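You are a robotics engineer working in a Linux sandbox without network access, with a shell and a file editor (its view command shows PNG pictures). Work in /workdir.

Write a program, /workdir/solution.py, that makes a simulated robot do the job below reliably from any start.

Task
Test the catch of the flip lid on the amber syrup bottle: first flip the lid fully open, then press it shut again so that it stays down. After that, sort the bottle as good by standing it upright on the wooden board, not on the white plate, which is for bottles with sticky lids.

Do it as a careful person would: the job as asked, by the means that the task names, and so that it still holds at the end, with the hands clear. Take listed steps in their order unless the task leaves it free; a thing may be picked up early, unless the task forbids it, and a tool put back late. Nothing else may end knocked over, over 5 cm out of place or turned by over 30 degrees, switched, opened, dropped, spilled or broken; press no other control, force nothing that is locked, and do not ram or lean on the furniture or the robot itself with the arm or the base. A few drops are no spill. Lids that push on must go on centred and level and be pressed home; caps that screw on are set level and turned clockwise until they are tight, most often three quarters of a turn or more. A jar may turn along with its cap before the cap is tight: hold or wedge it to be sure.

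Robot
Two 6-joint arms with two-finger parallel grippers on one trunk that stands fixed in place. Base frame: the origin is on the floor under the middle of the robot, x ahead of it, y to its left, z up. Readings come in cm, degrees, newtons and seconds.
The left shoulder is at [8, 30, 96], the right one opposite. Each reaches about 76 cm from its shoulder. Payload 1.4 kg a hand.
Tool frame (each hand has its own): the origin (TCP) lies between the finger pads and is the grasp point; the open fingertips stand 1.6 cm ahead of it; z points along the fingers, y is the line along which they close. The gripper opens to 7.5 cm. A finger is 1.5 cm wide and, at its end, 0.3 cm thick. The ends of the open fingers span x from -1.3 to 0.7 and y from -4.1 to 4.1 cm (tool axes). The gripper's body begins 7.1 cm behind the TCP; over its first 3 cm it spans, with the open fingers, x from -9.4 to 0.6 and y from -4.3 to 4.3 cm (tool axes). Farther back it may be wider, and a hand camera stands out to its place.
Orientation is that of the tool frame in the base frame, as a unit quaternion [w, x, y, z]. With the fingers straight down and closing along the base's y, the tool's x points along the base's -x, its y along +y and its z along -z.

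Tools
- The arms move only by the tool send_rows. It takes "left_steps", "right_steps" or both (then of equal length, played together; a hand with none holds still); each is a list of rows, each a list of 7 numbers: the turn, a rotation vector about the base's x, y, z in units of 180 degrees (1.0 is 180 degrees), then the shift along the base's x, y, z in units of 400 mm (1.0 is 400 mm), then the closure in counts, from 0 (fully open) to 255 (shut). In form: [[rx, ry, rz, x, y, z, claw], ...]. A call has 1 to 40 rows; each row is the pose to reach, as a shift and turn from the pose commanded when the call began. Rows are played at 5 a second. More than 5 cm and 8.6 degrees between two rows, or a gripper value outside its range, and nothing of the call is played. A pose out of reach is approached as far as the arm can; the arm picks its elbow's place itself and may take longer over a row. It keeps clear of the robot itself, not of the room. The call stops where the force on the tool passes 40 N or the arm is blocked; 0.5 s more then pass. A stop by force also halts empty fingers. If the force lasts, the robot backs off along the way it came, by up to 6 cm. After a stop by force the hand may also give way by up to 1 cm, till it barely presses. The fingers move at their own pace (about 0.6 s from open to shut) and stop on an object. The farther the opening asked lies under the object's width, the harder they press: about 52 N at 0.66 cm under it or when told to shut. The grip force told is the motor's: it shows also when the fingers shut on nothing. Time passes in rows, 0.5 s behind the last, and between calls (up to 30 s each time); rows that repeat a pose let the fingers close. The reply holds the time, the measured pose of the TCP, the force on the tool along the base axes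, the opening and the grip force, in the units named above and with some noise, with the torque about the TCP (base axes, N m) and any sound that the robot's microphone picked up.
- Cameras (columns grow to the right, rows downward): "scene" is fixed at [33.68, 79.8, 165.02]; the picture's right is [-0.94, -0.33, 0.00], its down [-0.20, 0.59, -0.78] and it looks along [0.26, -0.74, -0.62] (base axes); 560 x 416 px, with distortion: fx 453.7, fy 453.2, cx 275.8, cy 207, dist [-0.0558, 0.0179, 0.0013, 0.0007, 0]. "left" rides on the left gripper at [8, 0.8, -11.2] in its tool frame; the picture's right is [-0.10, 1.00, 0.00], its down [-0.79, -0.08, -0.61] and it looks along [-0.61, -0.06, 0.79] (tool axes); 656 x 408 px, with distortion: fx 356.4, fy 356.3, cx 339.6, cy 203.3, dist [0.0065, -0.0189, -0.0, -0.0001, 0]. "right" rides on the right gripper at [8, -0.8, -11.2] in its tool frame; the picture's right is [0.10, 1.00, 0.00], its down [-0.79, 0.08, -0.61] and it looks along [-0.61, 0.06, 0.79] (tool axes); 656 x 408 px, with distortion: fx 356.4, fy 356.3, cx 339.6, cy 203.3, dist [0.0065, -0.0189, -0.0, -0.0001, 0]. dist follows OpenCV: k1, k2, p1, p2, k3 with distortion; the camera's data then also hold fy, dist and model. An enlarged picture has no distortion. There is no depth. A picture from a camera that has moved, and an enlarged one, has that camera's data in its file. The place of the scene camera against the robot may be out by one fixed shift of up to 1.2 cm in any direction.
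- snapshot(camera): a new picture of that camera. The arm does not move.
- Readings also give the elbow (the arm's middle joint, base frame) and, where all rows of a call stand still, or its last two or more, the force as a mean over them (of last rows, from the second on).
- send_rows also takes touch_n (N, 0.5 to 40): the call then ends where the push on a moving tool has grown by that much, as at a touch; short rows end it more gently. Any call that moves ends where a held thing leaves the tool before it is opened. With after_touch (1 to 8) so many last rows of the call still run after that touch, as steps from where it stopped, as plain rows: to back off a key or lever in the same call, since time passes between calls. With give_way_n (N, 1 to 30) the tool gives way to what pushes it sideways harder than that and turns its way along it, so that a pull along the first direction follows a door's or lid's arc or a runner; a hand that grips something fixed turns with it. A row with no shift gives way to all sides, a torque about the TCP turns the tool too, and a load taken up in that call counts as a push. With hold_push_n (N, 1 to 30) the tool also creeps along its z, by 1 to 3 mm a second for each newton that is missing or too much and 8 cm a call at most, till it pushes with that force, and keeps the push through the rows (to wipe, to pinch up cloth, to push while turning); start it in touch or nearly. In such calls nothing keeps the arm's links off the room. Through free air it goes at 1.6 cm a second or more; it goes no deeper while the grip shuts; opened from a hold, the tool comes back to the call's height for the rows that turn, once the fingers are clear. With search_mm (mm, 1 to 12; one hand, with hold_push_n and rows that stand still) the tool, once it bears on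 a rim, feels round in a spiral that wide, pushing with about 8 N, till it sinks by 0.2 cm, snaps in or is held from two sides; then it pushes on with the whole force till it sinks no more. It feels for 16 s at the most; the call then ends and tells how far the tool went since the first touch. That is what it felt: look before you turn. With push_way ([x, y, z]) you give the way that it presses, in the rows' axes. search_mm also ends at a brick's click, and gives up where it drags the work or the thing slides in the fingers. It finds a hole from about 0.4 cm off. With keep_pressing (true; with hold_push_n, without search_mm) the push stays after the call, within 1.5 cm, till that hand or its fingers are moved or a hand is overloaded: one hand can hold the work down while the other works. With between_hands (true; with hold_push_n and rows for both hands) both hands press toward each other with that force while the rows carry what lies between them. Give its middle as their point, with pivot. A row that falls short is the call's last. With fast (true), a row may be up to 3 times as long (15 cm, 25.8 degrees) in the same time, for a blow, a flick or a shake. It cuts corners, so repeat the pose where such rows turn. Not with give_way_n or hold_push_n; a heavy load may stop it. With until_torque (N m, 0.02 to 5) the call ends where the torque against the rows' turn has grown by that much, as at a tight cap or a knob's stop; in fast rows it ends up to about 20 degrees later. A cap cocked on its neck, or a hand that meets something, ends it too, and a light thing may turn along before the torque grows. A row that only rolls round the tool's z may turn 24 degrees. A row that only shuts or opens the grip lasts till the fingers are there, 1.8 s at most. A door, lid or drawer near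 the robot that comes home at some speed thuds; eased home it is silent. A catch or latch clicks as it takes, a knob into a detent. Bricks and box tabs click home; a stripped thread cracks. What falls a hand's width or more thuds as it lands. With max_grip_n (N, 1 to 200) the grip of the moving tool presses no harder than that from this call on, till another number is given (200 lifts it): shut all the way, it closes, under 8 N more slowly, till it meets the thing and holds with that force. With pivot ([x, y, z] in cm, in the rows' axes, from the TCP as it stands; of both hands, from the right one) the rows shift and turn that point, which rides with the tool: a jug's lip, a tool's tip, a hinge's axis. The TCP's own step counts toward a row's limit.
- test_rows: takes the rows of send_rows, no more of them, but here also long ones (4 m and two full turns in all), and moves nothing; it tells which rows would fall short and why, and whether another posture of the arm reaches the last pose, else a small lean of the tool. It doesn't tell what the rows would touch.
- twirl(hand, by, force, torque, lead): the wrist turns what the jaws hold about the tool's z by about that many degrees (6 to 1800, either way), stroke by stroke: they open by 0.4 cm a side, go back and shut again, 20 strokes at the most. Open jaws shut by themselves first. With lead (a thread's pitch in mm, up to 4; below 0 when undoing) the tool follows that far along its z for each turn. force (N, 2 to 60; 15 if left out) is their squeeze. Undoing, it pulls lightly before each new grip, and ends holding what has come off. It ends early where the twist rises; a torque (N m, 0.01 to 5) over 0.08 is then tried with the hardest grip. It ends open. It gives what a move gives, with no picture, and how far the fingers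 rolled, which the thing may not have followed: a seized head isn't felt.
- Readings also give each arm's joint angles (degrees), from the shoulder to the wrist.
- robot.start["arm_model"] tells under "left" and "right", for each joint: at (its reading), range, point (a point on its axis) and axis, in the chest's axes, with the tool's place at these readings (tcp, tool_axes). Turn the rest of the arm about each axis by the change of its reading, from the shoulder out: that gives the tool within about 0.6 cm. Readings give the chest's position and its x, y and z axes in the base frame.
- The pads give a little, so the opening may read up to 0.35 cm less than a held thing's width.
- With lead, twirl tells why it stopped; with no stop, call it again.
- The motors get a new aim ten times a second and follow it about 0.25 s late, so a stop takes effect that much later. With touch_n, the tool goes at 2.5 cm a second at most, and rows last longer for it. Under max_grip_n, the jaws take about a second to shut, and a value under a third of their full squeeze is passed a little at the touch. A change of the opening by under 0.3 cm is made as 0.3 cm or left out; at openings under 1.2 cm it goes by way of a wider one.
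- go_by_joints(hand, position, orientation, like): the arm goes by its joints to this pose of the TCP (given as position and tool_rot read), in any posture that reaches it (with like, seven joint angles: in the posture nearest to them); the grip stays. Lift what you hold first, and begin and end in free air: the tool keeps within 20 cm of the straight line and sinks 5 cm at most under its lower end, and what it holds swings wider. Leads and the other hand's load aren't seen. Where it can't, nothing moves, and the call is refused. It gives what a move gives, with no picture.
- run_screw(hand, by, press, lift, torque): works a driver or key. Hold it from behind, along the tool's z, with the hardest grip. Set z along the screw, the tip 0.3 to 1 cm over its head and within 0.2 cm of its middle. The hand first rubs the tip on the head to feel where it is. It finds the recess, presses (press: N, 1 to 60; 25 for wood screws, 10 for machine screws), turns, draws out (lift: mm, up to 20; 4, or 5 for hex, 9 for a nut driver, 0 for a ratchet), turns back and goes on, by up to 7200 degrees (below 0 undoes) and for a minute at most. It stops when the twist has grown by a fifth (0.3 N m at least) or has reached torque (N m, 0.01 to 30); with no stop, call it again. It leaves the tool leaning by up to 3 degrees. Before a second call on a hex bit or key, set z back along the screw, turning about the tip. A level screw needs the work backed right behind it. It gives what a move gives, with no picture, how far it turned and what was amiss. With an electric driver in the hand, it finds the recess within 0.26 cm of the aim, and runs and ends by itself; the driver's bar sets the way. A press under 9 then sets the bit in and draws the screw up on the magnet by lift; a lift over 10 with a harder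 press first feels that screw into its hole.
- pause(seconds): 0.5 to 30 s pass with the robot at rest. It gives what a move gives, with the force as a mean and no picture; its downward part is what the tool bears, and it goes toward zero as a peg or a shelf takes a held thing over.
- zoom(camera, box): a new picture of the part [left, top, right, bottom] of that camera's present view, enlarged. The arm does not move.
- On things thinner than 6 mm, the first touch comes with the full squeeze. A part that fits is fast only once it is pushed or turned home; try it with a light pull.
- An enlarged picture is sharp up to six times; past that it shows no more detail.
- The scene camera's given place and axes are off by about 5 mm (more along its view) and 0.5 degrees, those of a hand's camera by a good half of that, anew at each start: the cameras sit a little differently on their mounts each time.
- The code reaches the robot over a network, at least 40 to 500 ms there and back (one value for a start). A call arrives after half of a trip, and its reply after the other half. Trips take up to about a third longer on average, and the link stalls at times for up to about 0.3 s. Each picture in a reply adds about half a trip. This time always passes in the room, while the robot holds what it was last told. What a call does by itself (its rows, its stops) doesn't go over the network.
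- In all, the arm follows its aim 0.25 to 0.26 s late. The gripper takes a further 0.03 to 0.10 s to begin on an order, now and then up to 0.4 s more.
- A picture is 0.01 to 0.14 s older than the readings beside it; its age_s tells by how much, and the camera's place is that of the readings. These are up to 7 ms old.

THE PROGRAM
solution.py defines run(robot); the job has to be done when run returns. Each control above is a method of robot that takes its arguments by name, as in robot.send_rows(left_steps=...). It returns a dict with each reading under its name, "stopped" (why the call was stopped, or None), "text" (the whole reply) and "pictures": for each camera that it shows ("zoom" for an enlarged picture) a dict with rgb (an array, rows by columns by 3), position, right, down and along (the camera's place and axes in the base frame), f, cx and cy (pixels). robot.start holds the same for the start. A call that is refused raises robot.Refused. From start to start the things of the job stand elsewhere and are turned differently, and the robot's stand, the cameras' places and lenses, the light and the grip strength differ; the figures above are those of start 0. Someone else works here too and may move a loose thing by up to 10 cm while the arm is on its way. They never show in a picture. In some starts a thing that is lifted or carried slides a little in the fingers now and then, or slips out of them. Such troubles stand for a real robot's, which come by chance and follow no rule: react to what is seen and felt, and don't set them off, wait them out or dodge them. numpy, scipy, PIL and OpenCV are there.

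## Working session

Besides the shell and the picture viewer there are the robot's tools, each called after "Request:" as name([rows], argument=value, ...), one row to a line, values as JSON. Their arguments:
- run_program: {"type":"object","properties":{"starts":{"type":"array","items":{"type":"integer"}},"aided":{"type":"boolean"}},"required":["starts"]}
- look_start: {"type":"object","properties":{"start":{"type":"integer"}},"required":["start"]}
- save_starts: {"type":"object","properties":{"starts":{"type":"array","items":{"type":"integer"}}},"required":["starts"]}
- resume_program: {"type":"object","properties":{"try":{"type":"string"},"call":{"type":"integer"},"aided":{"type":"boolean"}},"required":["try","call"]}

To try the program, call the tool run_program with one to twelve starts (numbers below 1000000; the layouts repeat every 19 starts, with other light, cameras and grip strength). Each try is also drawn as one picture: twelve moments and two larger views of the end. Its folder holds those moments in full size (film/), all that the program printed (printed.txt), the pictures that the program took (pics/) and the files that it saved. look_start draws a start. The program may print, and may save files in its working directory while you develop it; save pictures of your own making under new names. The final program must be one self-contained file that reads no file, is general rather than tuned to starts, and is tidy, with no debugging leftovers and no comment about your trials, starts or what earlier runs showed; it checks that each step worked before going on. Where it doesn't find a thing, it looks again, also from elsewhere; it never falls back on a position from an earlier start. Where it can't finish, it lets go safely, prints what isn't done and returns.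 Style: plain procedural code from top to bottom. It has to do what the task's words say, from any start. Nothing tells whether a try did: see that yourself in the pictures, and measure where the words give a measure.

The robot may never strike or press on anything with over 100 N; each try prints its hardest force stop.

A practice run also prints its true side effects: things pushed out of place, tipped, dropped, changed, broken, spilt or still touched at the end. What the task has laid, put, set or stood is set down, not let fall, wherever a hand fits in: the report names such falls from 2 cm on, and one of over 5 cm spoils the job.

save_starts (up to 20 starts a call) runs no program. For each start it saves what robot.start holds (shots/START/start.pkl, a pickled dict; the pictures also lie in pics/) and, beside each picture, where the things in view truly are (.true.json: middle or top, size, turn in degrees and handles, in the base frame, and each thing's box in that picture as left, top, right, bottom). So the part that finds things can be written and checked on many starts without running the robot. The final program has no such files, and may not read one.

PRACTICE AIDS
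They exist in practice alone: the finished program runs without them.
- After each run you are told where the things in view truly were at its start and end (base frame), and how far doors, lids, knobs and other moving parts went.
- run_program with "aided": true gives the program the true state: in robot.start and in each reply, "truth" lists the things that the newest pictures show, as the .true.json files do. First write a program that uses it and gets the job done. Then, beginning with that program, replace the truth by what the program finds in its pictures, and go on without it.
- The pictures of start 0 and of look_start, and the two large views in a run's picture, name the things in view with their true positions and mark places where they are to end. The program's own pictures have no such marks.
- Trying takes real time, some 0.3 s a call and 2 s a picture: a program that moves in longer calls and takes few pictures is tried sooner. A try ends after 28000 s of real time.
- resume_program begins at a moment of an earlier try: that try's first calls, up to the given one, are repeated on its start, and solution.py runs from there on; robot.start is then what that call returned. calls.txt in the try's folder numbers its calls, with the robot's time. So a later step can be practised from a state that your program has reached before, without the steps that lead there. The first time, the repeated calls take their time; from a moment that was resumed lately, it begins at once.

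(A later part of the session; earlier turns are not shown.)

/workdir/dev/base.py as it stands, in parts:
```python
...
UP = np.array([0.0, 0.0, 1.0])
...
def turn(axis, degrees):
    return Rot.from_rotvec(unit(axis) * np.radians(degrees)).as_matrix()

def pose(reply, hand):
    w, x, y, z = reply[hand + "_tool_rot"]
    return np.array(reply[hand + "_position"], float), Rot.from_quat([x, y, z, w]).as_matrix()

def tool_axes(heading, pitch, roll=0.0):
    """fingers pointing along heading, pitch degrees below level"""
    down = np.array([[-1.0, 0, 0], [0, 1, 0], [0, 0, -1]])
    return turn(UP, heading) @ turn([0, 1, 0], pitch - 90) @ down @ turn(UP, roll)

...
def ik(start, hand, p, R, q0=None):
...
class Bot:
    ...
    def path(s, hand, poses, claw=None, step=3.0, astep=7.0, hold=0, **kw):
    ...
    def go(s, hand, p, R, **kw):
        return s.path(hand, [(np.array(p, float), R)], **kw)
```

View /workdir/runs/002_start0/film.png

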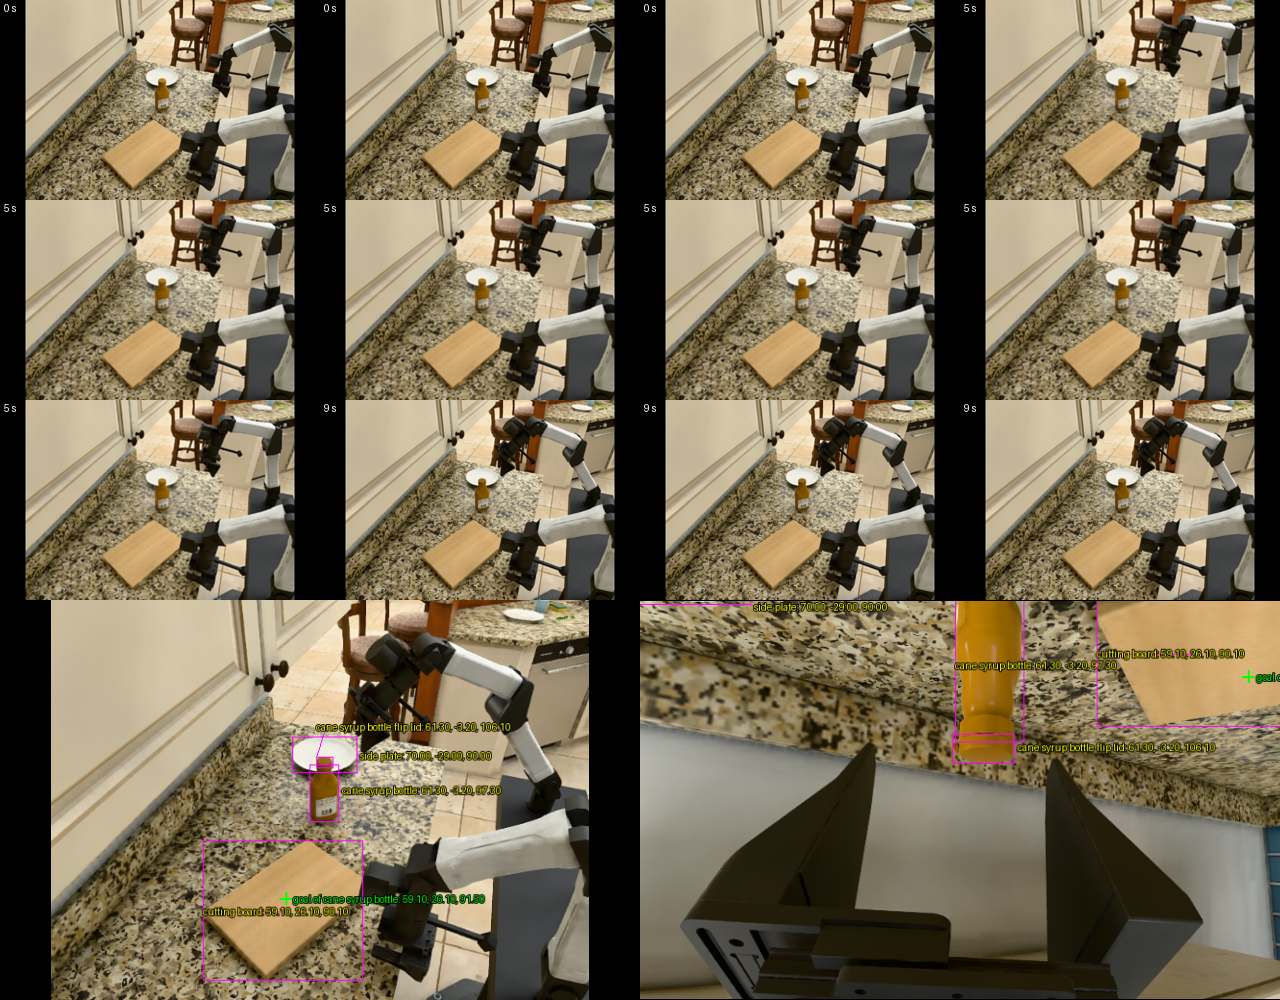

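```bash
cd /workdir/dev; cat >> base.py <<'EOF'

def project(pic, pts):
    d = np.asarray(pts, float) - pic["position"]
    x, y, z = d @ pic["right"], d @ pic["down"], d @ pic["along"]
    x, y = x / z, y / z
    if "dist" in pic:
        k1, k2, p1, p2, k3 = pic["dist"]
        r2 = x * x + y * y
        s = 1 + r2 * (k1 + r2 * (k2 + r2 * k3))
        x, y = x * s + 2 * p1 * x * y + p2 * (r2 + 2 * x * x), y * s + p1 * (r2 + 2 * y * y) + 2 * p2 * x * y
    return np.stack([pic["f"] * x + pic["cx"], pic.get("fy", pic["f"]) * y + pic["cy"]], -1)
EOF
cat > e1.py <<'EOF'
import pickle
def run(robot):
    b = Bot(robot)
    T = {t["name"]: t for t in robot.start["truth"]}
    c = np.array(T["cane syrup bottle flip lid"]["centre"])
    log = []
    def keep(r):
        log.append(r); return r
    for hand, sy in (("right", -30), ("left", 30)):
        p, R = pose(b.last, hand)
        r = keep(b.go(hand, [27, sy, 103], tool_axes(0, 70)))
        hd0 = np.degrees(np.arctan2(c[1] - sy, c[0] - 6))
        r = keep(b.go(hand, [30, sy, 110], tool_axes(hd0, 50)))
        for dh, pitch, back, up in ((0, 40, 8, -1), (0, 55, 4, 3), (np.sign(-sy)*40, 40, 6, 0), (np.sign(sy)*30, 40, 6, 0)):
            hd = hd0 + dh
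            R = tool_axes(hd, pitch)
            h = np.array([np.cos(np.radians(hd)), np.sin(np.radians(hd)), 0])
            tgt = c + np.array([0, 0, up]) - h * back
            q, e, m = ik(robot.start, hand, tgt, R)
            print(hand, dh, pitch, q.round(), e, m)
            if e > 0.1: continue
            r = keep(b.go(hand, tgt, R))
            print(tgt, pose(r, hand)[0], r[hand + "_joint angles"])
            r = keep(robot.snapshot(camera=hand))
            cx, cy = project(r["pictures"][hand], c)
            r = keep(robot.zoom(camera=hand, box=[int(cx - 90), int(cy - 70), int(cx + 90), int(cy + 50)]))
        r = keep(robot.snapshot(camera="scene"))
        cx, cy = project(r["pictures"]["scene"], pose(r, hand)[0] + [-5, 0, 5])
        r = keep(robot.zoom(camera="scene", box=[int(cx - 70), int(cy - 55), int(cx + 70), int(cy + 55)]))
        r = keep(b.go(hand, [30, sy, 110], tool_axes(hd0, 50)))
    print(r["text"])
    pickle.dump(log, open("log.pkl", "wb"))
EOF
cat base.py e1.py > ../solution.py
```

```text
(no output)
```

Request:
run_program(starts=[6], aided=true)

```text
start 6: the program crashed; ended at 12 s after 15 calls; force stops 0; side effects: none; picture: runs/003_start6/film.png
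truly, at the start (base frame, cm): cane syrup bottle flip lid middle [46.7, -11.4, 106.1], turned to -0.0 degrees (shut 0.0, open 150.0); cane syrup bottle middle [46.7, -11.4, 97.3], turned -143.0 degrees; cutting board middle [53.1, 17.6, 90.1], turned 24.0 degrees; side plate middle [60.0, -38.5, 90.0], turned 0.0 degrees; dish cabinet drawer middle [54.2, 2.5, 76.2], slid to 0.0 (shut 0.0, open 39.0)
truly, at the end (base frame, cm): cane syrup bottle flip lid middle [46.7, -11.4, 106.1], turned to -0.0 degrees (shut 0.0, open 150.0); cane syrup bottle middle [46.7, -11.4, 97.3], turned -143.0 degrees; cutting board middle [53.1, 17.6, 90.1], turned 24.0 degrees; dish cabinet drawer middle [54.2, 2.5, 76.2], slid to 0.0 (shut 0.0, open 39.0); side plate middle [60.0, -38.5, 90.0], turned 0.0 degrees
truly, parts that move: cane syrup bottle flip lid turns from 0 (shut) to 150 (open) degrees: -0 at the start, -0 to -0 on the way, -0 at the end; dish cabinet drawer slides from 0 (shut) to 390 (open) mm: 0 at the start, 0 to 0 on the way, 0 at the end
right 0 40 [ 25. -13.   0. 112.  31.  90.  -0.] 3.8263897345803626e-14 56.73474897508305
[ 39.42381796 -14.72523307 105.1       ] [ 39.35 -14.94 105.77] [24.2, -13.9, 0.0, 111.4, 31.7, 89.5, -1.2]
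right 0 55 [25. 11.  0. 71. 63. 90. -0.] 5.625528878476253e-13 24.817123994234905
[ 43.06190898 -13.06261653 109.1       ] [ 43.19 -13.1  108.85] [24.4, 11.0, 0.0, 71.5, 62.2, 90.0, 0.0]
right 40 40 [  7.   7.   0.  87.  53.  50. -45.] 9.408971955218426e-11 34.818774154392024
[ 44.12265485 -16.81823698 106.1       ] [ 44.08 -16.63 106.22] [7.7, 6.8, 0.0, 87.0, 53.0, 50.8, -44.3]
right -30 40 [ 39.   0.   0.  96.  44. 122.  32.] 1.9131948672901813e-14 44.43705914710226
[ 40.72701873 -10.83123397 106.1       ] [ 40.79 -10.99 105.95] [38.4, -0.4, 0.0, 96.9, 42.2, 121.5, 31.7]
Traceback (most recent call last):
  File "solution.py", line 119, in run
    cx, cy = project(r["pictures"]["scene"], pose(r, hand)[0] + [-5, 0, 5])
                                             ~~~~^^^^^^^^^
  File "solution.py", line 16, in pose
    w, x, y, z = reply[hand + "_tool_rot"]
                 ~~~~~^^^^^^^^^^^^^^^^^^^^
KeyError: 'right_tool_rot'
```

```bash
cd /workdir; cat > dev/mont.py <<'EOF'
import sys,cv2,numpy as np,os
def mont(files,out,cols=2,w=700,flip=False):
    ims=[]
    for f in files:
        im=cv2.imread(f) if isinstance(f,str) else f
        if flip: im=im[::-1,::-1].copy()
        im=cv2.resize(im,(w,int(im.shape[0]*w/im.shape[1])),interpolation=cv2.INTER_AREA if im.shape[1]>w else cv2.INTER_CUBIC)
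        if isinstance(f,str): cv2.putText(im,os.path.basename(f),(5,18),0,0.55,(0,0,255),2)
        ims.append(im)
    h=max(i.shape[0] for i in ims)
    ims=[np.pad(i,((0,h-i.shape[0]),(0,0),(0,0))) for i in ims]
    while len(ims)%cols: ims.append(ims[0]*0)
    cv2.imwrite(out,np.vstack([np.hstack(ims[r:r+cols]) for r in range(0,len(ims),cols)]))
if __name__=="__main__":
    mont(sys.argv[4:],'/workdir/w/m.png',int(sys.argv[1]),int(sys.argv[2]),sys.argv[3]=='f')
EOF
ls runs/003_start6/pics/*.png; cat runs/003_start6/pics/*zoom.json | head -c 400; file runs/003_start6/pics/*zoom.png | head -1; python3 dev/mont.py 2 700 f runs/003_start6/pics/*zoom.png
```

```text
runs/003_start6/pics/000_left.png
runs/003_start6/pics/000_right.png
runs/003_start6/pics/000_scene.png
runs/003_start6/pics/005_right.png
runs/003_start6/pics/006_zoom.png
runs/003_start6/pics/008_right.png
runs/003_start6/pics/009_zoom.png
runs/003_start6/pics/011_right.png
runs/003_start6/pics/012_zoom.png
runs/003_start6/pics/015_right.png
runs/003_start6/pics/016_zoom.png
runs/003_start6/pics/017_scene.png
{"position": [27.26, -21.49, 106.63], "right": [-0.4811, 0.8725, -0.0864], "down": [-0.0173, 0.0891, 0.9958], "along": [0.8765, 0.4805, -0.0278], "f": 1221.7, "cx": 357.3, "cy": 241.0, "age_s": 0.041}{"position": [31.67, -19.14, 113.35], "right": [-0.4845, 0.8731, -0.0553], "down": [0.2319, 0.1891, 0.9542], "along": [0.8435, 0.4495, -0.2941], "f": 1222.6, "cx": 336.8, "cy": 374.9, "age_s": 0.044}{bash: file: command not found
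```

View /workdir/w/m.png

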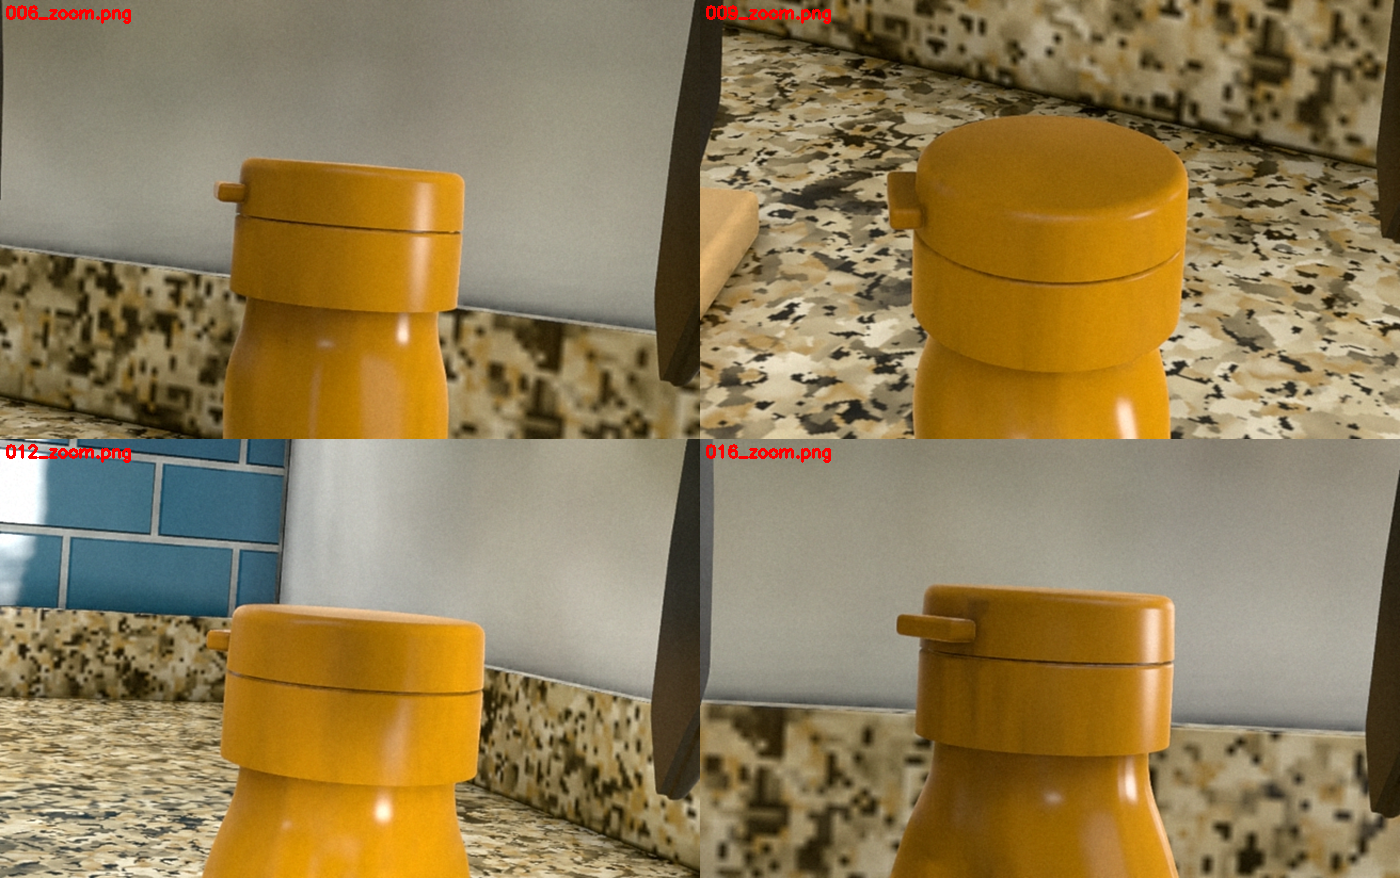

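```bash
cd /workdir/dev; cat > e1.py <<'EOF'
import pickle
def run(robot):
    b = Bot(robot)
    log = []
    def keep(r):
        log.append((r, b.last)); return r
    for hand, sy in (("right", -30), ("left", 30)):
        r = b.go(hand, [27, sy, 103], tool_axes(0, 70))
        r = b.go(hand, [30, sy, 110], tool_axes(0, 50))
    b.go("right", [44, -5, 108], tool_axes(30, 0))
    b.go("left", [33, 5, 111], tool_axes(-60, 38))
    for claw in (0, 255):
        b.go("right", *pose(b.last, "right"), claw=claw, hold=3)
        keep(robot.snapshot(camera="left"))
        cx, cy = project(log[-1][0]["pictures"]["left"], pose(b.last, "right")[0])
        keep(robot.zoom(camera="left", box=[int(cx - 90), int(cy - 50), int(cx + 90), int(cy + 70)]))
        keep(robot.snapshot(camera="right"))
        keep(robot.zoom(camera="right", box=[200, 100, 480, 280]))
    b.go("left", [30, 20, 110], tool_axes(-50, 38))
    b.go("right", [44, -5, 108], tool_axes(30, 0, 90))
    print(b.last["text"])
    b.go("left", [33, 5, 108], tool_axes(-60, 38))
    for claw in (255, 0):
        b.go("right", *pose(b.last, "right"), claw=claw, hold=3)
        keep(robot.snapshot(camera="left"))
    keep(robot.snapshot(camera="scene"))
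    cx, cy = project(log[-1][0]["pictures"]["scene"], [35, -5, 108])
    keep(robot.zoom(camera="scene", box=[int(cx - 140), int(cy - 100), int(cx + 140), int(cy + 100)]))
    pickle.dump(log, open("log.pkl", "wb"))
EOF
cat base.py e1.py > ../solution.py
```

```text
(no output)
```

Request:
run_program(starts=[7])

```text
start 7: the program ran to its end; ended at 28 s after 25 calls; force stops 0; side effects: none; picture: runs/004_start7/film.png
truly, at the start (base frame, cm): cane syrup bottle flip lid middle [66.4, -10.0, 106.1], turned to -0.0 degrees (shut 0.0, open 150.0); cane syrup bottle middle [66.4, -10.0, 97.3], turned 88.0 degrees; cutting board middle [73.1, 15.3, 90.1], turned -39.0 degrees; dish cabinet drawer middle [54.2, 7.5, 76.2], slid to 0.0 (shut 0.0, open 39.0)
truly, at the end (base frame, cm): cane syrup bottle flip lid middle [66.4, -10.0, 106.1], turned to -0.0 degrees (shut 0.0, open 150.0); cane syrup bottle middle [66.4, -10.0, 97.3], turned 88.0 degrees; cutting board middle [73.1, 15.3, 90.1], turned -39.0 degrees; dish cabinet drawer middle [54.2, 7.5, 76.2], slid to 0.0 (shut 0.0, open 39.0)
truly, parts that move: cane syrup bottle flip lid turns from 0 (shut) to 150 (open) degrees: -0 at the start, -0 to -0 on the way, -0 at the end; dish cabinet drawer slides from 0 (shut) to 390 (open) mm: 0 at the start, 0 to 0 on the way, 0 at the end
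time: 21.3
left_position: [30.22, 19.59, 110.41]
left_tool_rot: [0.404, 0.386, 0.808, -0.185]
left_ft_force: [1.1, -0.8, 2.3]
left_ft_torque: [-0.03, -0.06, 0.04]
left_finger_gap: 7.49
left_finger_force: 0.0
left_joint angles: [7.7, -28.9, 0.0, 109.0, 55.6, 57.5, -29.8]
left_elbow: [-4.71, 31.41, 119.11]
right_position: [43.9, -4.8, 108.09]
right_tool_rot: [0.358, 0.349, 0.611, 0.613]
right_ft_force: [-1.4, -0.1, 3.0]
right_ft_torque: [-0.14, 0.11, -0.03]
right_finger_gap: 0.0
right_finger_force: 35.6
right_joint angles: [27.0, -2.6, 0.0, 141.5, -49.4, 87.0, 89.6]
right_elbow: [6.7, -29.62, 122.39]
right joints allow a turn about the tool's z of: [20.0, -200.0]
chest position: [0.01, -0.01, 96.0]
chest axes: [[1.0, 0.0, 0.0], [0.0, 1.0, 0.0], [0.0, 0.0, 1.0]]
```

```bash
cd /workdir; python3 dev/mont.py 3 600 f $(ls runs/004_start7/pics/*.png | tail -n +4 | head -10)
```

```text
(no output)
```

View /workdir/w/m.png

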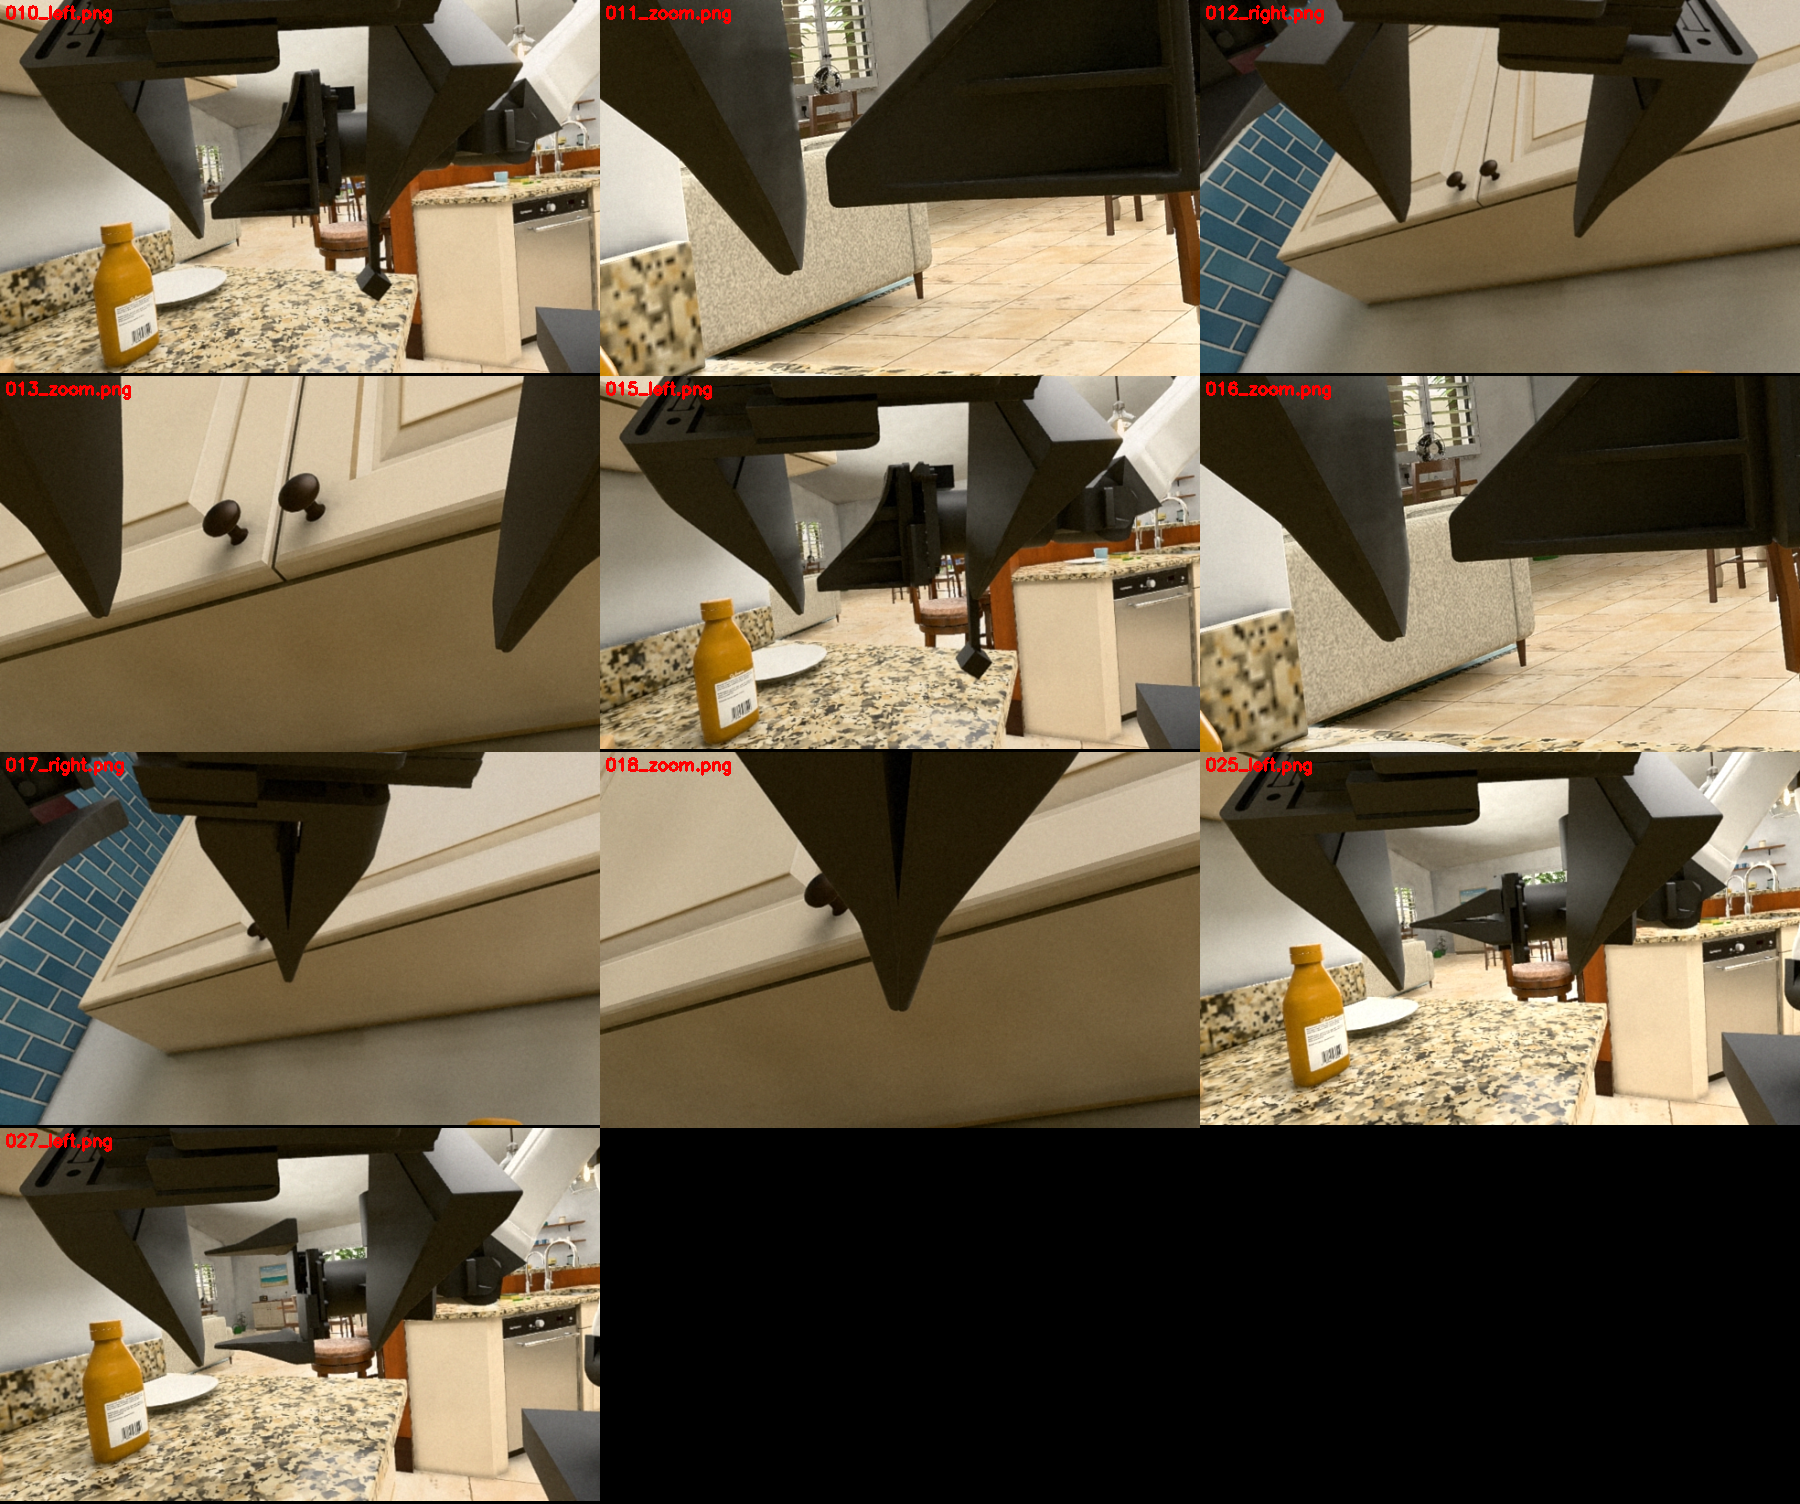

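```bash
cd /workdir/dev; cat > e1.py <<'EOF'
import pickle
def run(robot):
    b = Bot(robot)
    T = {t["name"]: t for t in robot.start["truth"]}
    c = np.array(T["cane syrup bottle"]["centre"]); yaw = T["cane syrup bottle"]["yaw"]
    log = []
    def keep(r):
        log.append((r, b.last)); return r
    for hand, sy in (("right", -30), ("left", 30)):
        r = b.go(hand, [27, sy, 103], tool_axes(0, 70))
        r = b.go(hand, [28, sy, 110], tool_axes(0, 50))
    for hand, sy, hds in (("right", -30, (-10, 20, 55, 88)), ("left", 30, (-85, -55))):
        for hd in hds:
            pitch = 45
            R = tool_axes(hd, pitch)
            h = np.array([np.cos(np.radians(hd)), np.sin(np.radians(hd)), 0])
            tgt = c + np.array([0, 0, 4]) - h * 15
            q, e, m = ik(robot.start, hand, tgt, R)
            print(hand, hd, pitch, q.round(), round(e, 2), round(m))
            if e > 0.1: continue
            b.go(hand, tgt, R, hold=2)
            r = keep(robot.snapshot(camera=hand))
            cx, cy = project(r["pictures"][hand], c + [0, 0, 4])
            r = keep(robot.zoom(camera=hand, box=[int(cx - 100), int(cy - 65), int(cx + 100), int(cy + 85)]))
        b.go(hand, [28, sy, 110], tool_axes(0, 50))
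    pickle.dump(log, open("log.pkl", "wb"))
EOF
cat base.py e1.py > ../solution.py
```

```text
(no output)
```

Request:
run_program(starts=[3,15], aided=true)

```text
start 3: the program ran to its end; ended at 25 s after 21 calls; force stops 0; side effects: none; picture: runs/005_start3/film.png
truly, at the start (base frame, cm): cane syrup bottle flip lid middle [48.8, -8.9, 106.1], turned to -0.0 degrees (shut 0.0, open 150.0); cane syrup bottle middle [48.8, -8.9, 97.3], turned -102.0 degrees; cutting board middle [68.7, 16.9, 90.1], turned 167.0 degrees; dish cabinet drawer middle [49.2, 2.5, 76.2], slid to 0.0 (shut 0.0, open 39.0); side plate middle [63.1, -34.0, 90.0], turned 0.0 degrees
truly, at the end (base frame, cm): cane syrup bottle flip lid middle [48.8, -8.9, 106.1], turned to -0.0 degrees (shut 0.0, open 150.0); cane syrup bottle middle [48.8, -8.9, 97.3], turned -102.0 degrees; cutting board middle [68.7, 16.9, 90.1], turned 167.0 degrees; side plate middle [63.1, -34.0, 90.0], turned 0.0 degrees
truly, parts that move: cane syrup bottle flip lid turns from 0 (shut) to 150 (open) degrees: -0 at the start, -0 to -0 on the way, -0 at the end; dish cabinet drawer slides from 0 (shut) to 390 (open) mm: 0 at the start, 0 to 0 on the way, 0 at the end
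right -10 45 [ 52.   3.   0.  99.  52. 129.  53.] 0.0 36
right 20 45 [ 32. -18.   0. 121.  33.  99.   9.] 0.0 54
right 55 45 [  3.  -4.   0. 108.  45.  56. -42.] 0.0 43
right 88 45 [ -3.  34.   0.  57.  88.  45. -90.] 0.58 0
left -85 45 [ 21.  31.   0.  62.  63.  50. -56.] 0.0 25
left -55 45 [ 34.   6.   0.  99.  32.  75. -15.] 0.0 56

start 15: the program ran to its end; ended at 26 s after 21 calls; force stops 0; side effects: none; picture: runs/005_start15/film.png
truly, at the start (base frame, cm): cane syrup bottle flip lid middle [51.9, -8.2, 106.1], turned to -0.0 degrees (shut 0.0, open 150.0); cane syrup bottle middle [51.9, -8.2, 97.3], turned 84.0 degrees; cutting board middle [50.4, 16.1, 90.1], turned 120.0 degrees; side plate middle [48.2, -34.0, 90.0], turned 0.0 degrees; dish cabinet drawer middle [49.2, 2.5, 76.2], slid to 0.0 (shut 0.0, open 39.0)
truly, at the end (base frame, cm): cane syrup bottle flip lid middle [51.9, -8.2, 106.1], turned to -0.0 degrees (shut 0.0, open 150.0); cane syrup bottle middle [51.9, -8.2, 97.3], turned 84.0 degrees; cutting board middle [50.4, 16.1, 90.1], turned 120.0 degrees; side plate middle [48.2, -34.0, 90.0], turned 0.0 degrees
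truly, parts that move: cane syrup bottle flip lid turns from 0 (shut) to 150 (open) degrees: -0 at the start, -0 to -0 on the way, -0 at the end; dish cabinet drawer slides from 0 (shut) to 390 (open) mm: 0 at the start, 0 to 0 on the way, 0 at the end
right -10 45 [ 49.   8.   0.  94.  50. 127.  50.] 0.0 38
right 20 45 [ 30. -11.   0. 116.  31.  97.   7.] 0.0 57
right 55 45 [  4.   3.   0. 101.  44.  57. -41.] 0.0 44
right 88 45 [ -2.  40.   0.  48.  88.  45. -87.] 1.21 0
left -85 45 [ 18.  41.   0.  47.  71.  50. -58.] 0.0 17
left -55 45 [ 30.  11.   0.  93.  33.  73. -18.] 0.0 55
```

```bash
cd /workdir; python3 - <<'EOF'
import pickle,sys
sys.path.insert(0,'dev')
from mont import mont
ims=[]
for s in (3,15):
    for r,l in pickle.load(open(f'runs/005_start{s}/log.pkl','rb')):
        for k,p in r['pictures'].items():
            if k!='zoom':
                im=p['rgb'][:,:,::-1]
                ims.append(im[0:330,220:460])
mont(ims,'w/m.png',5,330,True)
EOF
```

```text
(no output)
```

View /workdir/w/m.png

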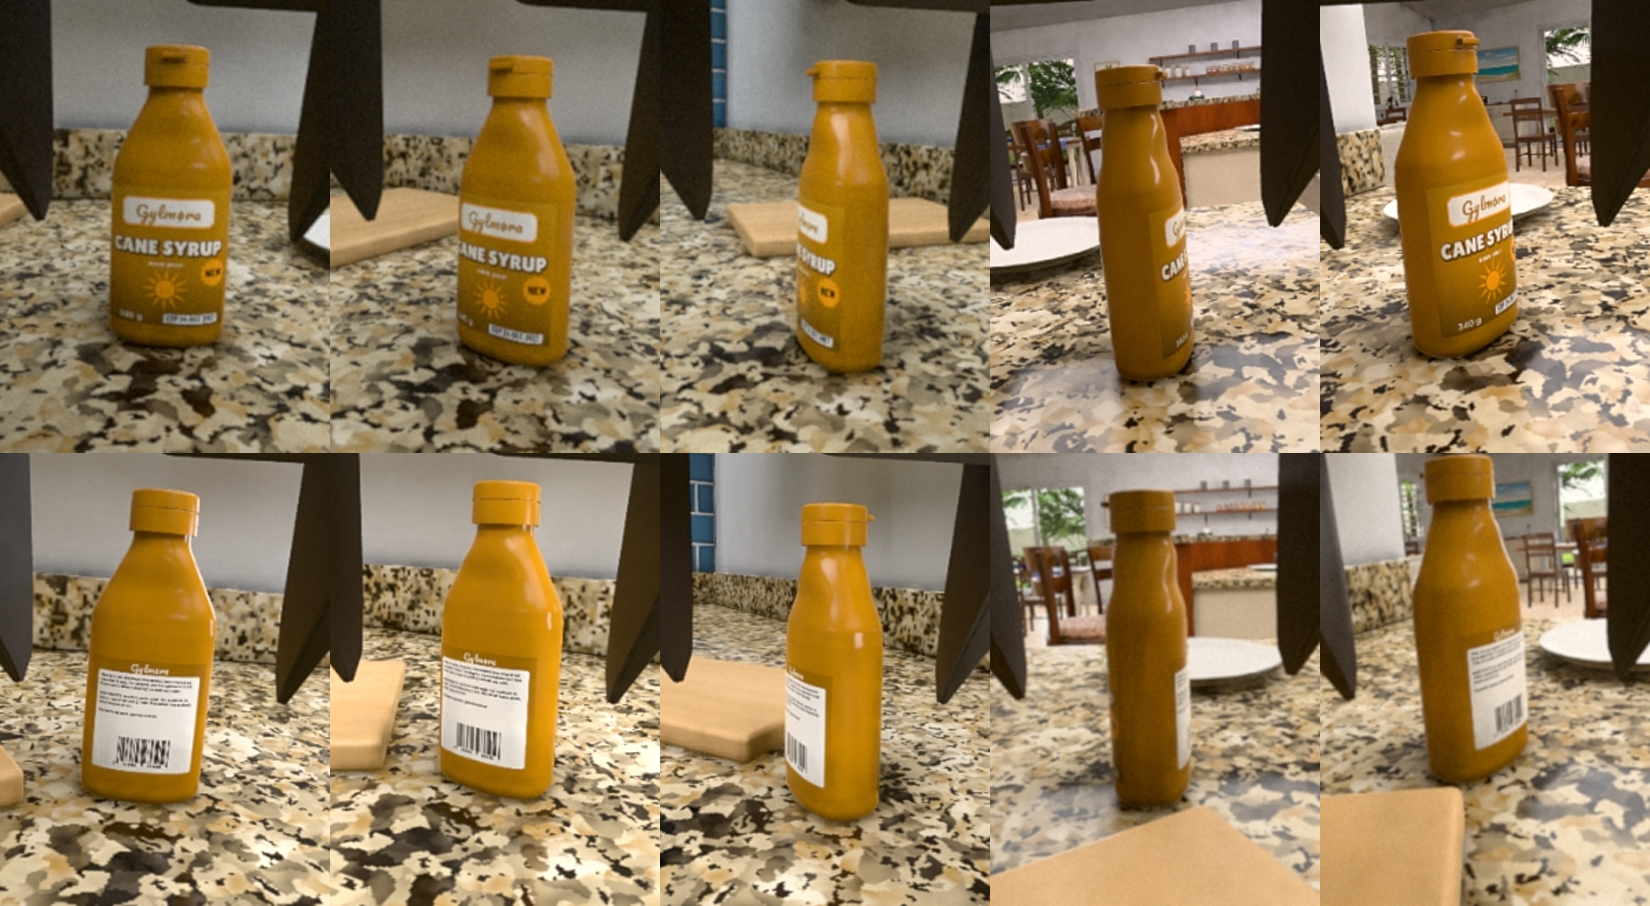

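```bash
cd /workdir/dev; cat > vis0.py <<'EOF'
from base import *
from scipy.ndimage import map_coordinates

def amberness(rgb):
    c = cv2.GaussianBlur(rgb.astype(np.float32), (0, 0), 0.7) + 3.0
    g, b = c[..., 1] / c[..., 0], c[..., 2] / c[..., 0]
    return np.clip((0.42 - b) / 0.16, 0, 1) * np.clip((g - 0.42) / 0.08, 0, 1) * np.clip((0.95 - g) / 0.1, 0, 1) * np.clip((c[..., 0] - 30) / 25, 0, 1)

ANG = np.radians(np.arange(0, 360, 5.0))
def rings(profile, step=0.25):
    profile = np.array(profile, float)
    rows = [profile[0]]
    for a, b in zip(profile[:-1], profile[1:]):
        n = int(max(1, np.ceil((b[0] - a[0]) / step)))
        rows += [a + (b - a) * k / n for k in range(1, n + 1)]
    return np.array(rows)
def surface(rows):
    z, a, b, n = [v[:, None] for v in rows.T]
    r = (np.abs(np.cos(ANG)) ** n + np.abs(np.sin(ANG)) ** n) ** (-1 / n)
    return np.stack([a * r * np.cos(ANG), b * r * np.sin(ANG), z + 0 * r], -1)
def normals(V):
    N = np.cross(np.roll(V, -1, 1) - np.roll(V, 1, 1), np.gradient(V, axis=0))
    return N / (np.linalg.norm(N, axis=-1, keepdims=True) + 1e-9)
def draw(pic, P):
    mask = np.zeros(pic["rgb"].shape[:2], np.uint8)
    Q = np.round(P * 16).astype(np.int32)
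    for i in range(len(Q) - 1):
        cv2.fillConvexPoly(mask, cv2.convexHull(Q[i:i + 2].reshape(-1, 2)), 1, shift=4)
    return mask
def outline(pic, V, p, R):
    W = V @ R.T + p; N = normals(V) @ R.T
    P = project(pic, W)
    view = W - pic["position"]; view /= np.linalg.norm(view, axis=-1, keepdims=True)
    d = (N * view).sum(-1)
    sel = np.zeros(d.shape, bool)
    for ax in (0, 1):
        for sh in (1, -1):
            e = np.roll(d, sh, ax)
            s = (d * e <= 0) & (np.abs(d) <= np.abs(e))
            if ax == 0: s[0 if sh == 1 else -1] = False
            sel |= s
    n2 = project(pic, W[sel] + 0.05 * N[sel]) - P[sel]
    n2 /= np.linalg.norm(n2, axis=1, keepdims=True) + 1e-9
    mask = draw(pic, P)
    q = P[sel] + 2.0 * n2
    free = map_coordinates(mask, [q[:, 1], q[:, 0]], order=0, cval=1) == 0
    return np.flatnonzero(sel.ravel())[free], P[sel][free], n2[free]
def edges(pic, A, P, n2, reach):
    s = np.arange(-reach - 4, reach + 4.01, 0.5)
    Q = P[:, None] + n2[:, None] * s[:, None]
    a = map_coordinates(A, [Q[..., 1], Q[..., 0]], order=1, cval=np.nan)
    cs = np.cumsum(np.nan_to_num(a, nan=0.5), 1)
    k = np.arange(8, len(s) - 8)
    step = ((cs[:, k] - cs[:, k - 8]) - (cs[:, k + 7] - cs[:, k - 1])) / 8
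    best = np.argmax(step - 0.15 * np.abs(s[k]) / reach, 1)
    off = s[k][best]; strength = step[np.arange(len(P)), best]
    t = np.arange(-2.5, 2.51, 0.5)
    Q = P[:, None] + n2[:, None] * (off[:, None] + t)[..., None]
    c = np.stack([map_coordinates(pic["rgb"][..., i].astype(np.float32), [Q[..., 1], Q[..., 0]], order=1) for i in range(3)], -1)
    d = c[:, 0] - c[:, -1]
    share = np.clip(((c - c[:, -1:]) * d[:, None]).sum(-1) / ((d * d).sum(-1, keepdims=True) + 1e-6), 0, 1)
    off = off - 2.5 + (share.sum(1) - 0.5) * 0.5
    ok = (strength > 0.45) & ~np.isnan(a).any(1)
    return P + n2 * off[:, None], ok
EOF
cat > shape.py <<'EOF'
from vis0 import *
import pickle
from mont import mont
views=[]
for s,(x,y,yaw) in ((3,(48.8,-8.9,-102)),(15,(51.9,-8.2,84))):
    L=pickle.load(open(f'../runs/005_start{s}/log.pkl','rb'))
    for i in range(0,len(L),2):
        pics=[list(L[i][0]['pictures'].values())[0],L[i+1][0]['pictures']['zoom']]
        for p in pics: p['A']=amberness(p['rgb'])
        views.append(dict(pics=pics,p=np.array([x,y,89.]),R=turn(UP,yaw),yaw=yaw,p0=np.array([x,y,89.])))
Z=[0.0,0.12,0.4,1.0,5,10,10.6,11.2,12,13,14,14.6,15.2]
a=[3.2,3.45,3.57,3.6,3.6,3.6,3.6,3.5,3.15,2.6,2.0,1.7,1.65]
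b=[1.9,2.15,2.27,2.3,2.3,2.3,2.3,2.25,2.15,2.0,1.8,1.68,1.65]
n=[3,3,3,3,3,3,3,3,2.8,2.5,2.2,2,2]
th=np.r_[a,b,n,1.9,1.87,15.25,17.6]; K=len(Z)
def prof(th):
    a,b,n=th[:K],th[K:2*K],th[2*K:3*K]; rc,rl,zc,zt=th[3*K:]
    return np.array([[0,a[0]-.3,b[0]-.3,n[0]]]+[[Z[i],a[i],b[i],n[i]] for i in range(K)]+[[zc,rc-.1,rc-.1,2],[zc,rc-.02,rc-.02,2],[zc+.04,rc,rc,2],[16.6,rc,rc,2],[16.66,rl,rl,2],[zt-.15,rl,rl,2],[zt-.04,rl-.05,rl-.05,2],[zt,rl-.15,rl-.15,2],[zt,rl-.4,rl-.4,2]])
P0=prof(th); R0=rings(np.c_[P0,np.arange(len(P0))])[:,4]
def VV(th):
    P=prof(th); return surface(np.stack([np.interp(R0,np.arange(len(P)),P[:,i]) for i in range(4)],1))
def mv(v,x): 
    dR=Rot.from_rotvec(x[3:]).as_matrix(); c=v['p']+v['R']@[0,0,9]
    return c+dR@(v['p']-c)+x[:3],dR@v['R']
def meas(v,V,reach,pics):
    out=[]
    for pic in pics:
        idx,P,n2=outline(pic,V,v['p'],v['R']); E,ok=edges(pic,pic['A'],P,n2,reach)
        out.append((pic,idx[ok],E[ok],n2[ok]))
    return out
def res(v,V,M,x):
    p,R=mv(v,x); F=V.reshape(-1,3)
    r=[((project(pic,F[idx]@R.T+p)-E)*n2).sum(1)*(356/pic['f'])**0.7 for pic,idx,E,n2 in M]
    yaw=np.degrees(np.arctan2(R[1,0],R[0,0]))
    return np.r_[np.concatenate(r),(yaw-v['yaw'])/2.5]
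V=VV(th)
for v in views:
    pic=v['pics'][0]
    m=draw(pic,project(pic,V@v['R'].T+v['p'])).astype(np.float32)
    ys,xs=np.nonzero(m); t=m[ys.min()-8:ys.max()+8,xs.min()-8:xs.max()+8]
    sc=cv2.matchTemplate(np.pad(pic['A'],60),t-0.5,cv2.TM_CCORR); _,_,_,l=cv2.minMaxLoc(sc)
    du,dv=l[0]-60-xs.min()+8,l[1]-60-ys.min()+8
    d=(v['p']-pic['position'])@pic['along']
    v['p']=v['p']+(pic['right']*du+pic['down']*dv)*d/pic['f']
    for reach in (14,10,6,4,3):
        M=meas(v,V,reach,v['pics'][:1])
        s=least_squares(lambda x:res(v,V,M,x),np.zeros(6),loss='soft_l1',f_scale=0.5)
        v['p'],v['R']=mv(v,s.x)
th0=th.copy()
for it in range(5):
    V=VV(th); Ms=[meas(v,V,5,v['pics']) for v in views]
    def f(x):
        t=x[:len(th)]; V=VV(t)
        a,b,n=t[:K],t[K:2*K],t[2*K:3*K]
        reg=np.r_[(t-th0)*1,np.diff(n)*8,(a[3:6]-3.6)*30,(t[-1]-17.6)*300,(n[-1]-2)*30]
        return np.concatenate([res(v,V,M,x[len(th)+6*i:len(th)+6*i+6]) for i,(v,M) in enumerate(zip(views,Ms))]+[reg])
    s=least_squares(f,np.r_[th,np.zeros(6*len(views))],loss='soft_l1',f_scale=0.3,max_nfev=8)
    th=s.x[:len(th)]
    for i,v in enumerate(views): v['p'],v['R']=mv(v,s.x[len(th)+6*i:len(th)+6*i+6])
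    print(it,np.median(np.abs(s.fun)),len(s.fun))
np.set_printoptions(precision=2,suppress=True,linewidth=150)
print(prof(th).round(2).tolist())
V=VV(th);ims=[]
for v in views:
    pic=v['pics'][0]
    print((v['p']-v['p0']),np.degrees(Rot.from_matrix(v['R']@turn(UP,v['yaw']).T).as_rotvec()),'dist',np.linalg.norm(v['p']-pic['position'])-np.linalg.norm(v['p0']-pic['position']))
for v in views[:3]+views[7:]:
    pic=v['pics'][1]; im=pic['rgb'][:,:,::-1].copy()
    idx,P,n2=outline(pic,V,v['p'],v['R'])
    for q in P: cv2.circle(im,tuple(np.round(q*16).astype(int)),16,(255,0,0),-1,shift=4)
    ims.append(im[:,130:530])
mont(ims,'../w/m.png',3,500,True)
pickle.dump((views,prof(th)),open('shape.pkl','wb'))
EOF
time python3 shape.py
```

```text
0 0.38103661609837725 3175
1 0.3470450411770833 3261
2 0.33156369310489797 3292
3 0.3318945404625311 3275
4 0.32686842978835406 3303
[[0.0, 2.9, 1.6, 2.57], [0.0, 3.2, 1.9, 2.57], [0.12, 3.56, 2.15, 2.6], [0.4, 3.56, 2.26, 2.57], [1.0, 3.58, 2.09, 2.93], [5.0, 3.58, 2.14, 2.94], [10.0, 3.6, 2.15, 2.9], [10.6, 3.54, 2.16, 2.74], [11.2, 3.35, 2.03, 2.81], [12.0, 2.97, 1.75, 2.82], [13.0, 2.45, 1.68, 2.75], [14.0, 1.96, 1.76, 2.21], [14.6, 1.67, 1.63, 2.04], [15.2, 1.51, 1.51, 2.01], [15.5, 1.72, 1.72, 2.0], [15.5, 1.8, 1.8, 2.0], [15.54, 1.82, 1.82, 2.0], [16.6, 1.82, 1.82, 2.0], [16.66, 1.81, 1.81, 2.0], [17.45, 1.81, 1.81, 2.0], [17.56, 1.76, 1.76, 2.0], [17.6, 1.66, 1.66, 2.0], [17.6, 1.41, 1.41, 2.0]]
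[ 1.46 -0.16  0.77] [-2.32 -3.15 -1.32] dist 0.9890917089863223
[ 1.42 -0.1   0.28] [-1.36 -3.14  0.1 ] dist 1.037635178521736
[ 0.76  0.12 -0.47] [-0.77 -2.41  1.89] dist 0.6766392212352983
[ 0.45 -0.31  0.37] [-2.27  0.89  1.44] dist 0.13873385106078473
[ 0.45 -0.19  0.58] [-2.77  0.38  1.27] dist 0.11012574386535334
[0.28 1.58 1.13] [ 0.47 -1.86  3.47] dist -0.3994337729417268
[0.47 0.88 1.37] [ 0.34 -3.83  0.31] dist 0.08768283139205835
[0.43 0.25 0.48] [ 0.19 -4.42  2.32] dist 0.1823112793886068
[ 0.35 -0.5   1.62] [-1.63 -2.03  1.64] dist -0.2386246142902806
[-0.17 -0.91  2.09] [-2.86 -1.09  0.77] dist -0.2549482455657781
real	0m11.039s
user	0m13.556s
sys	0m0.375s
```

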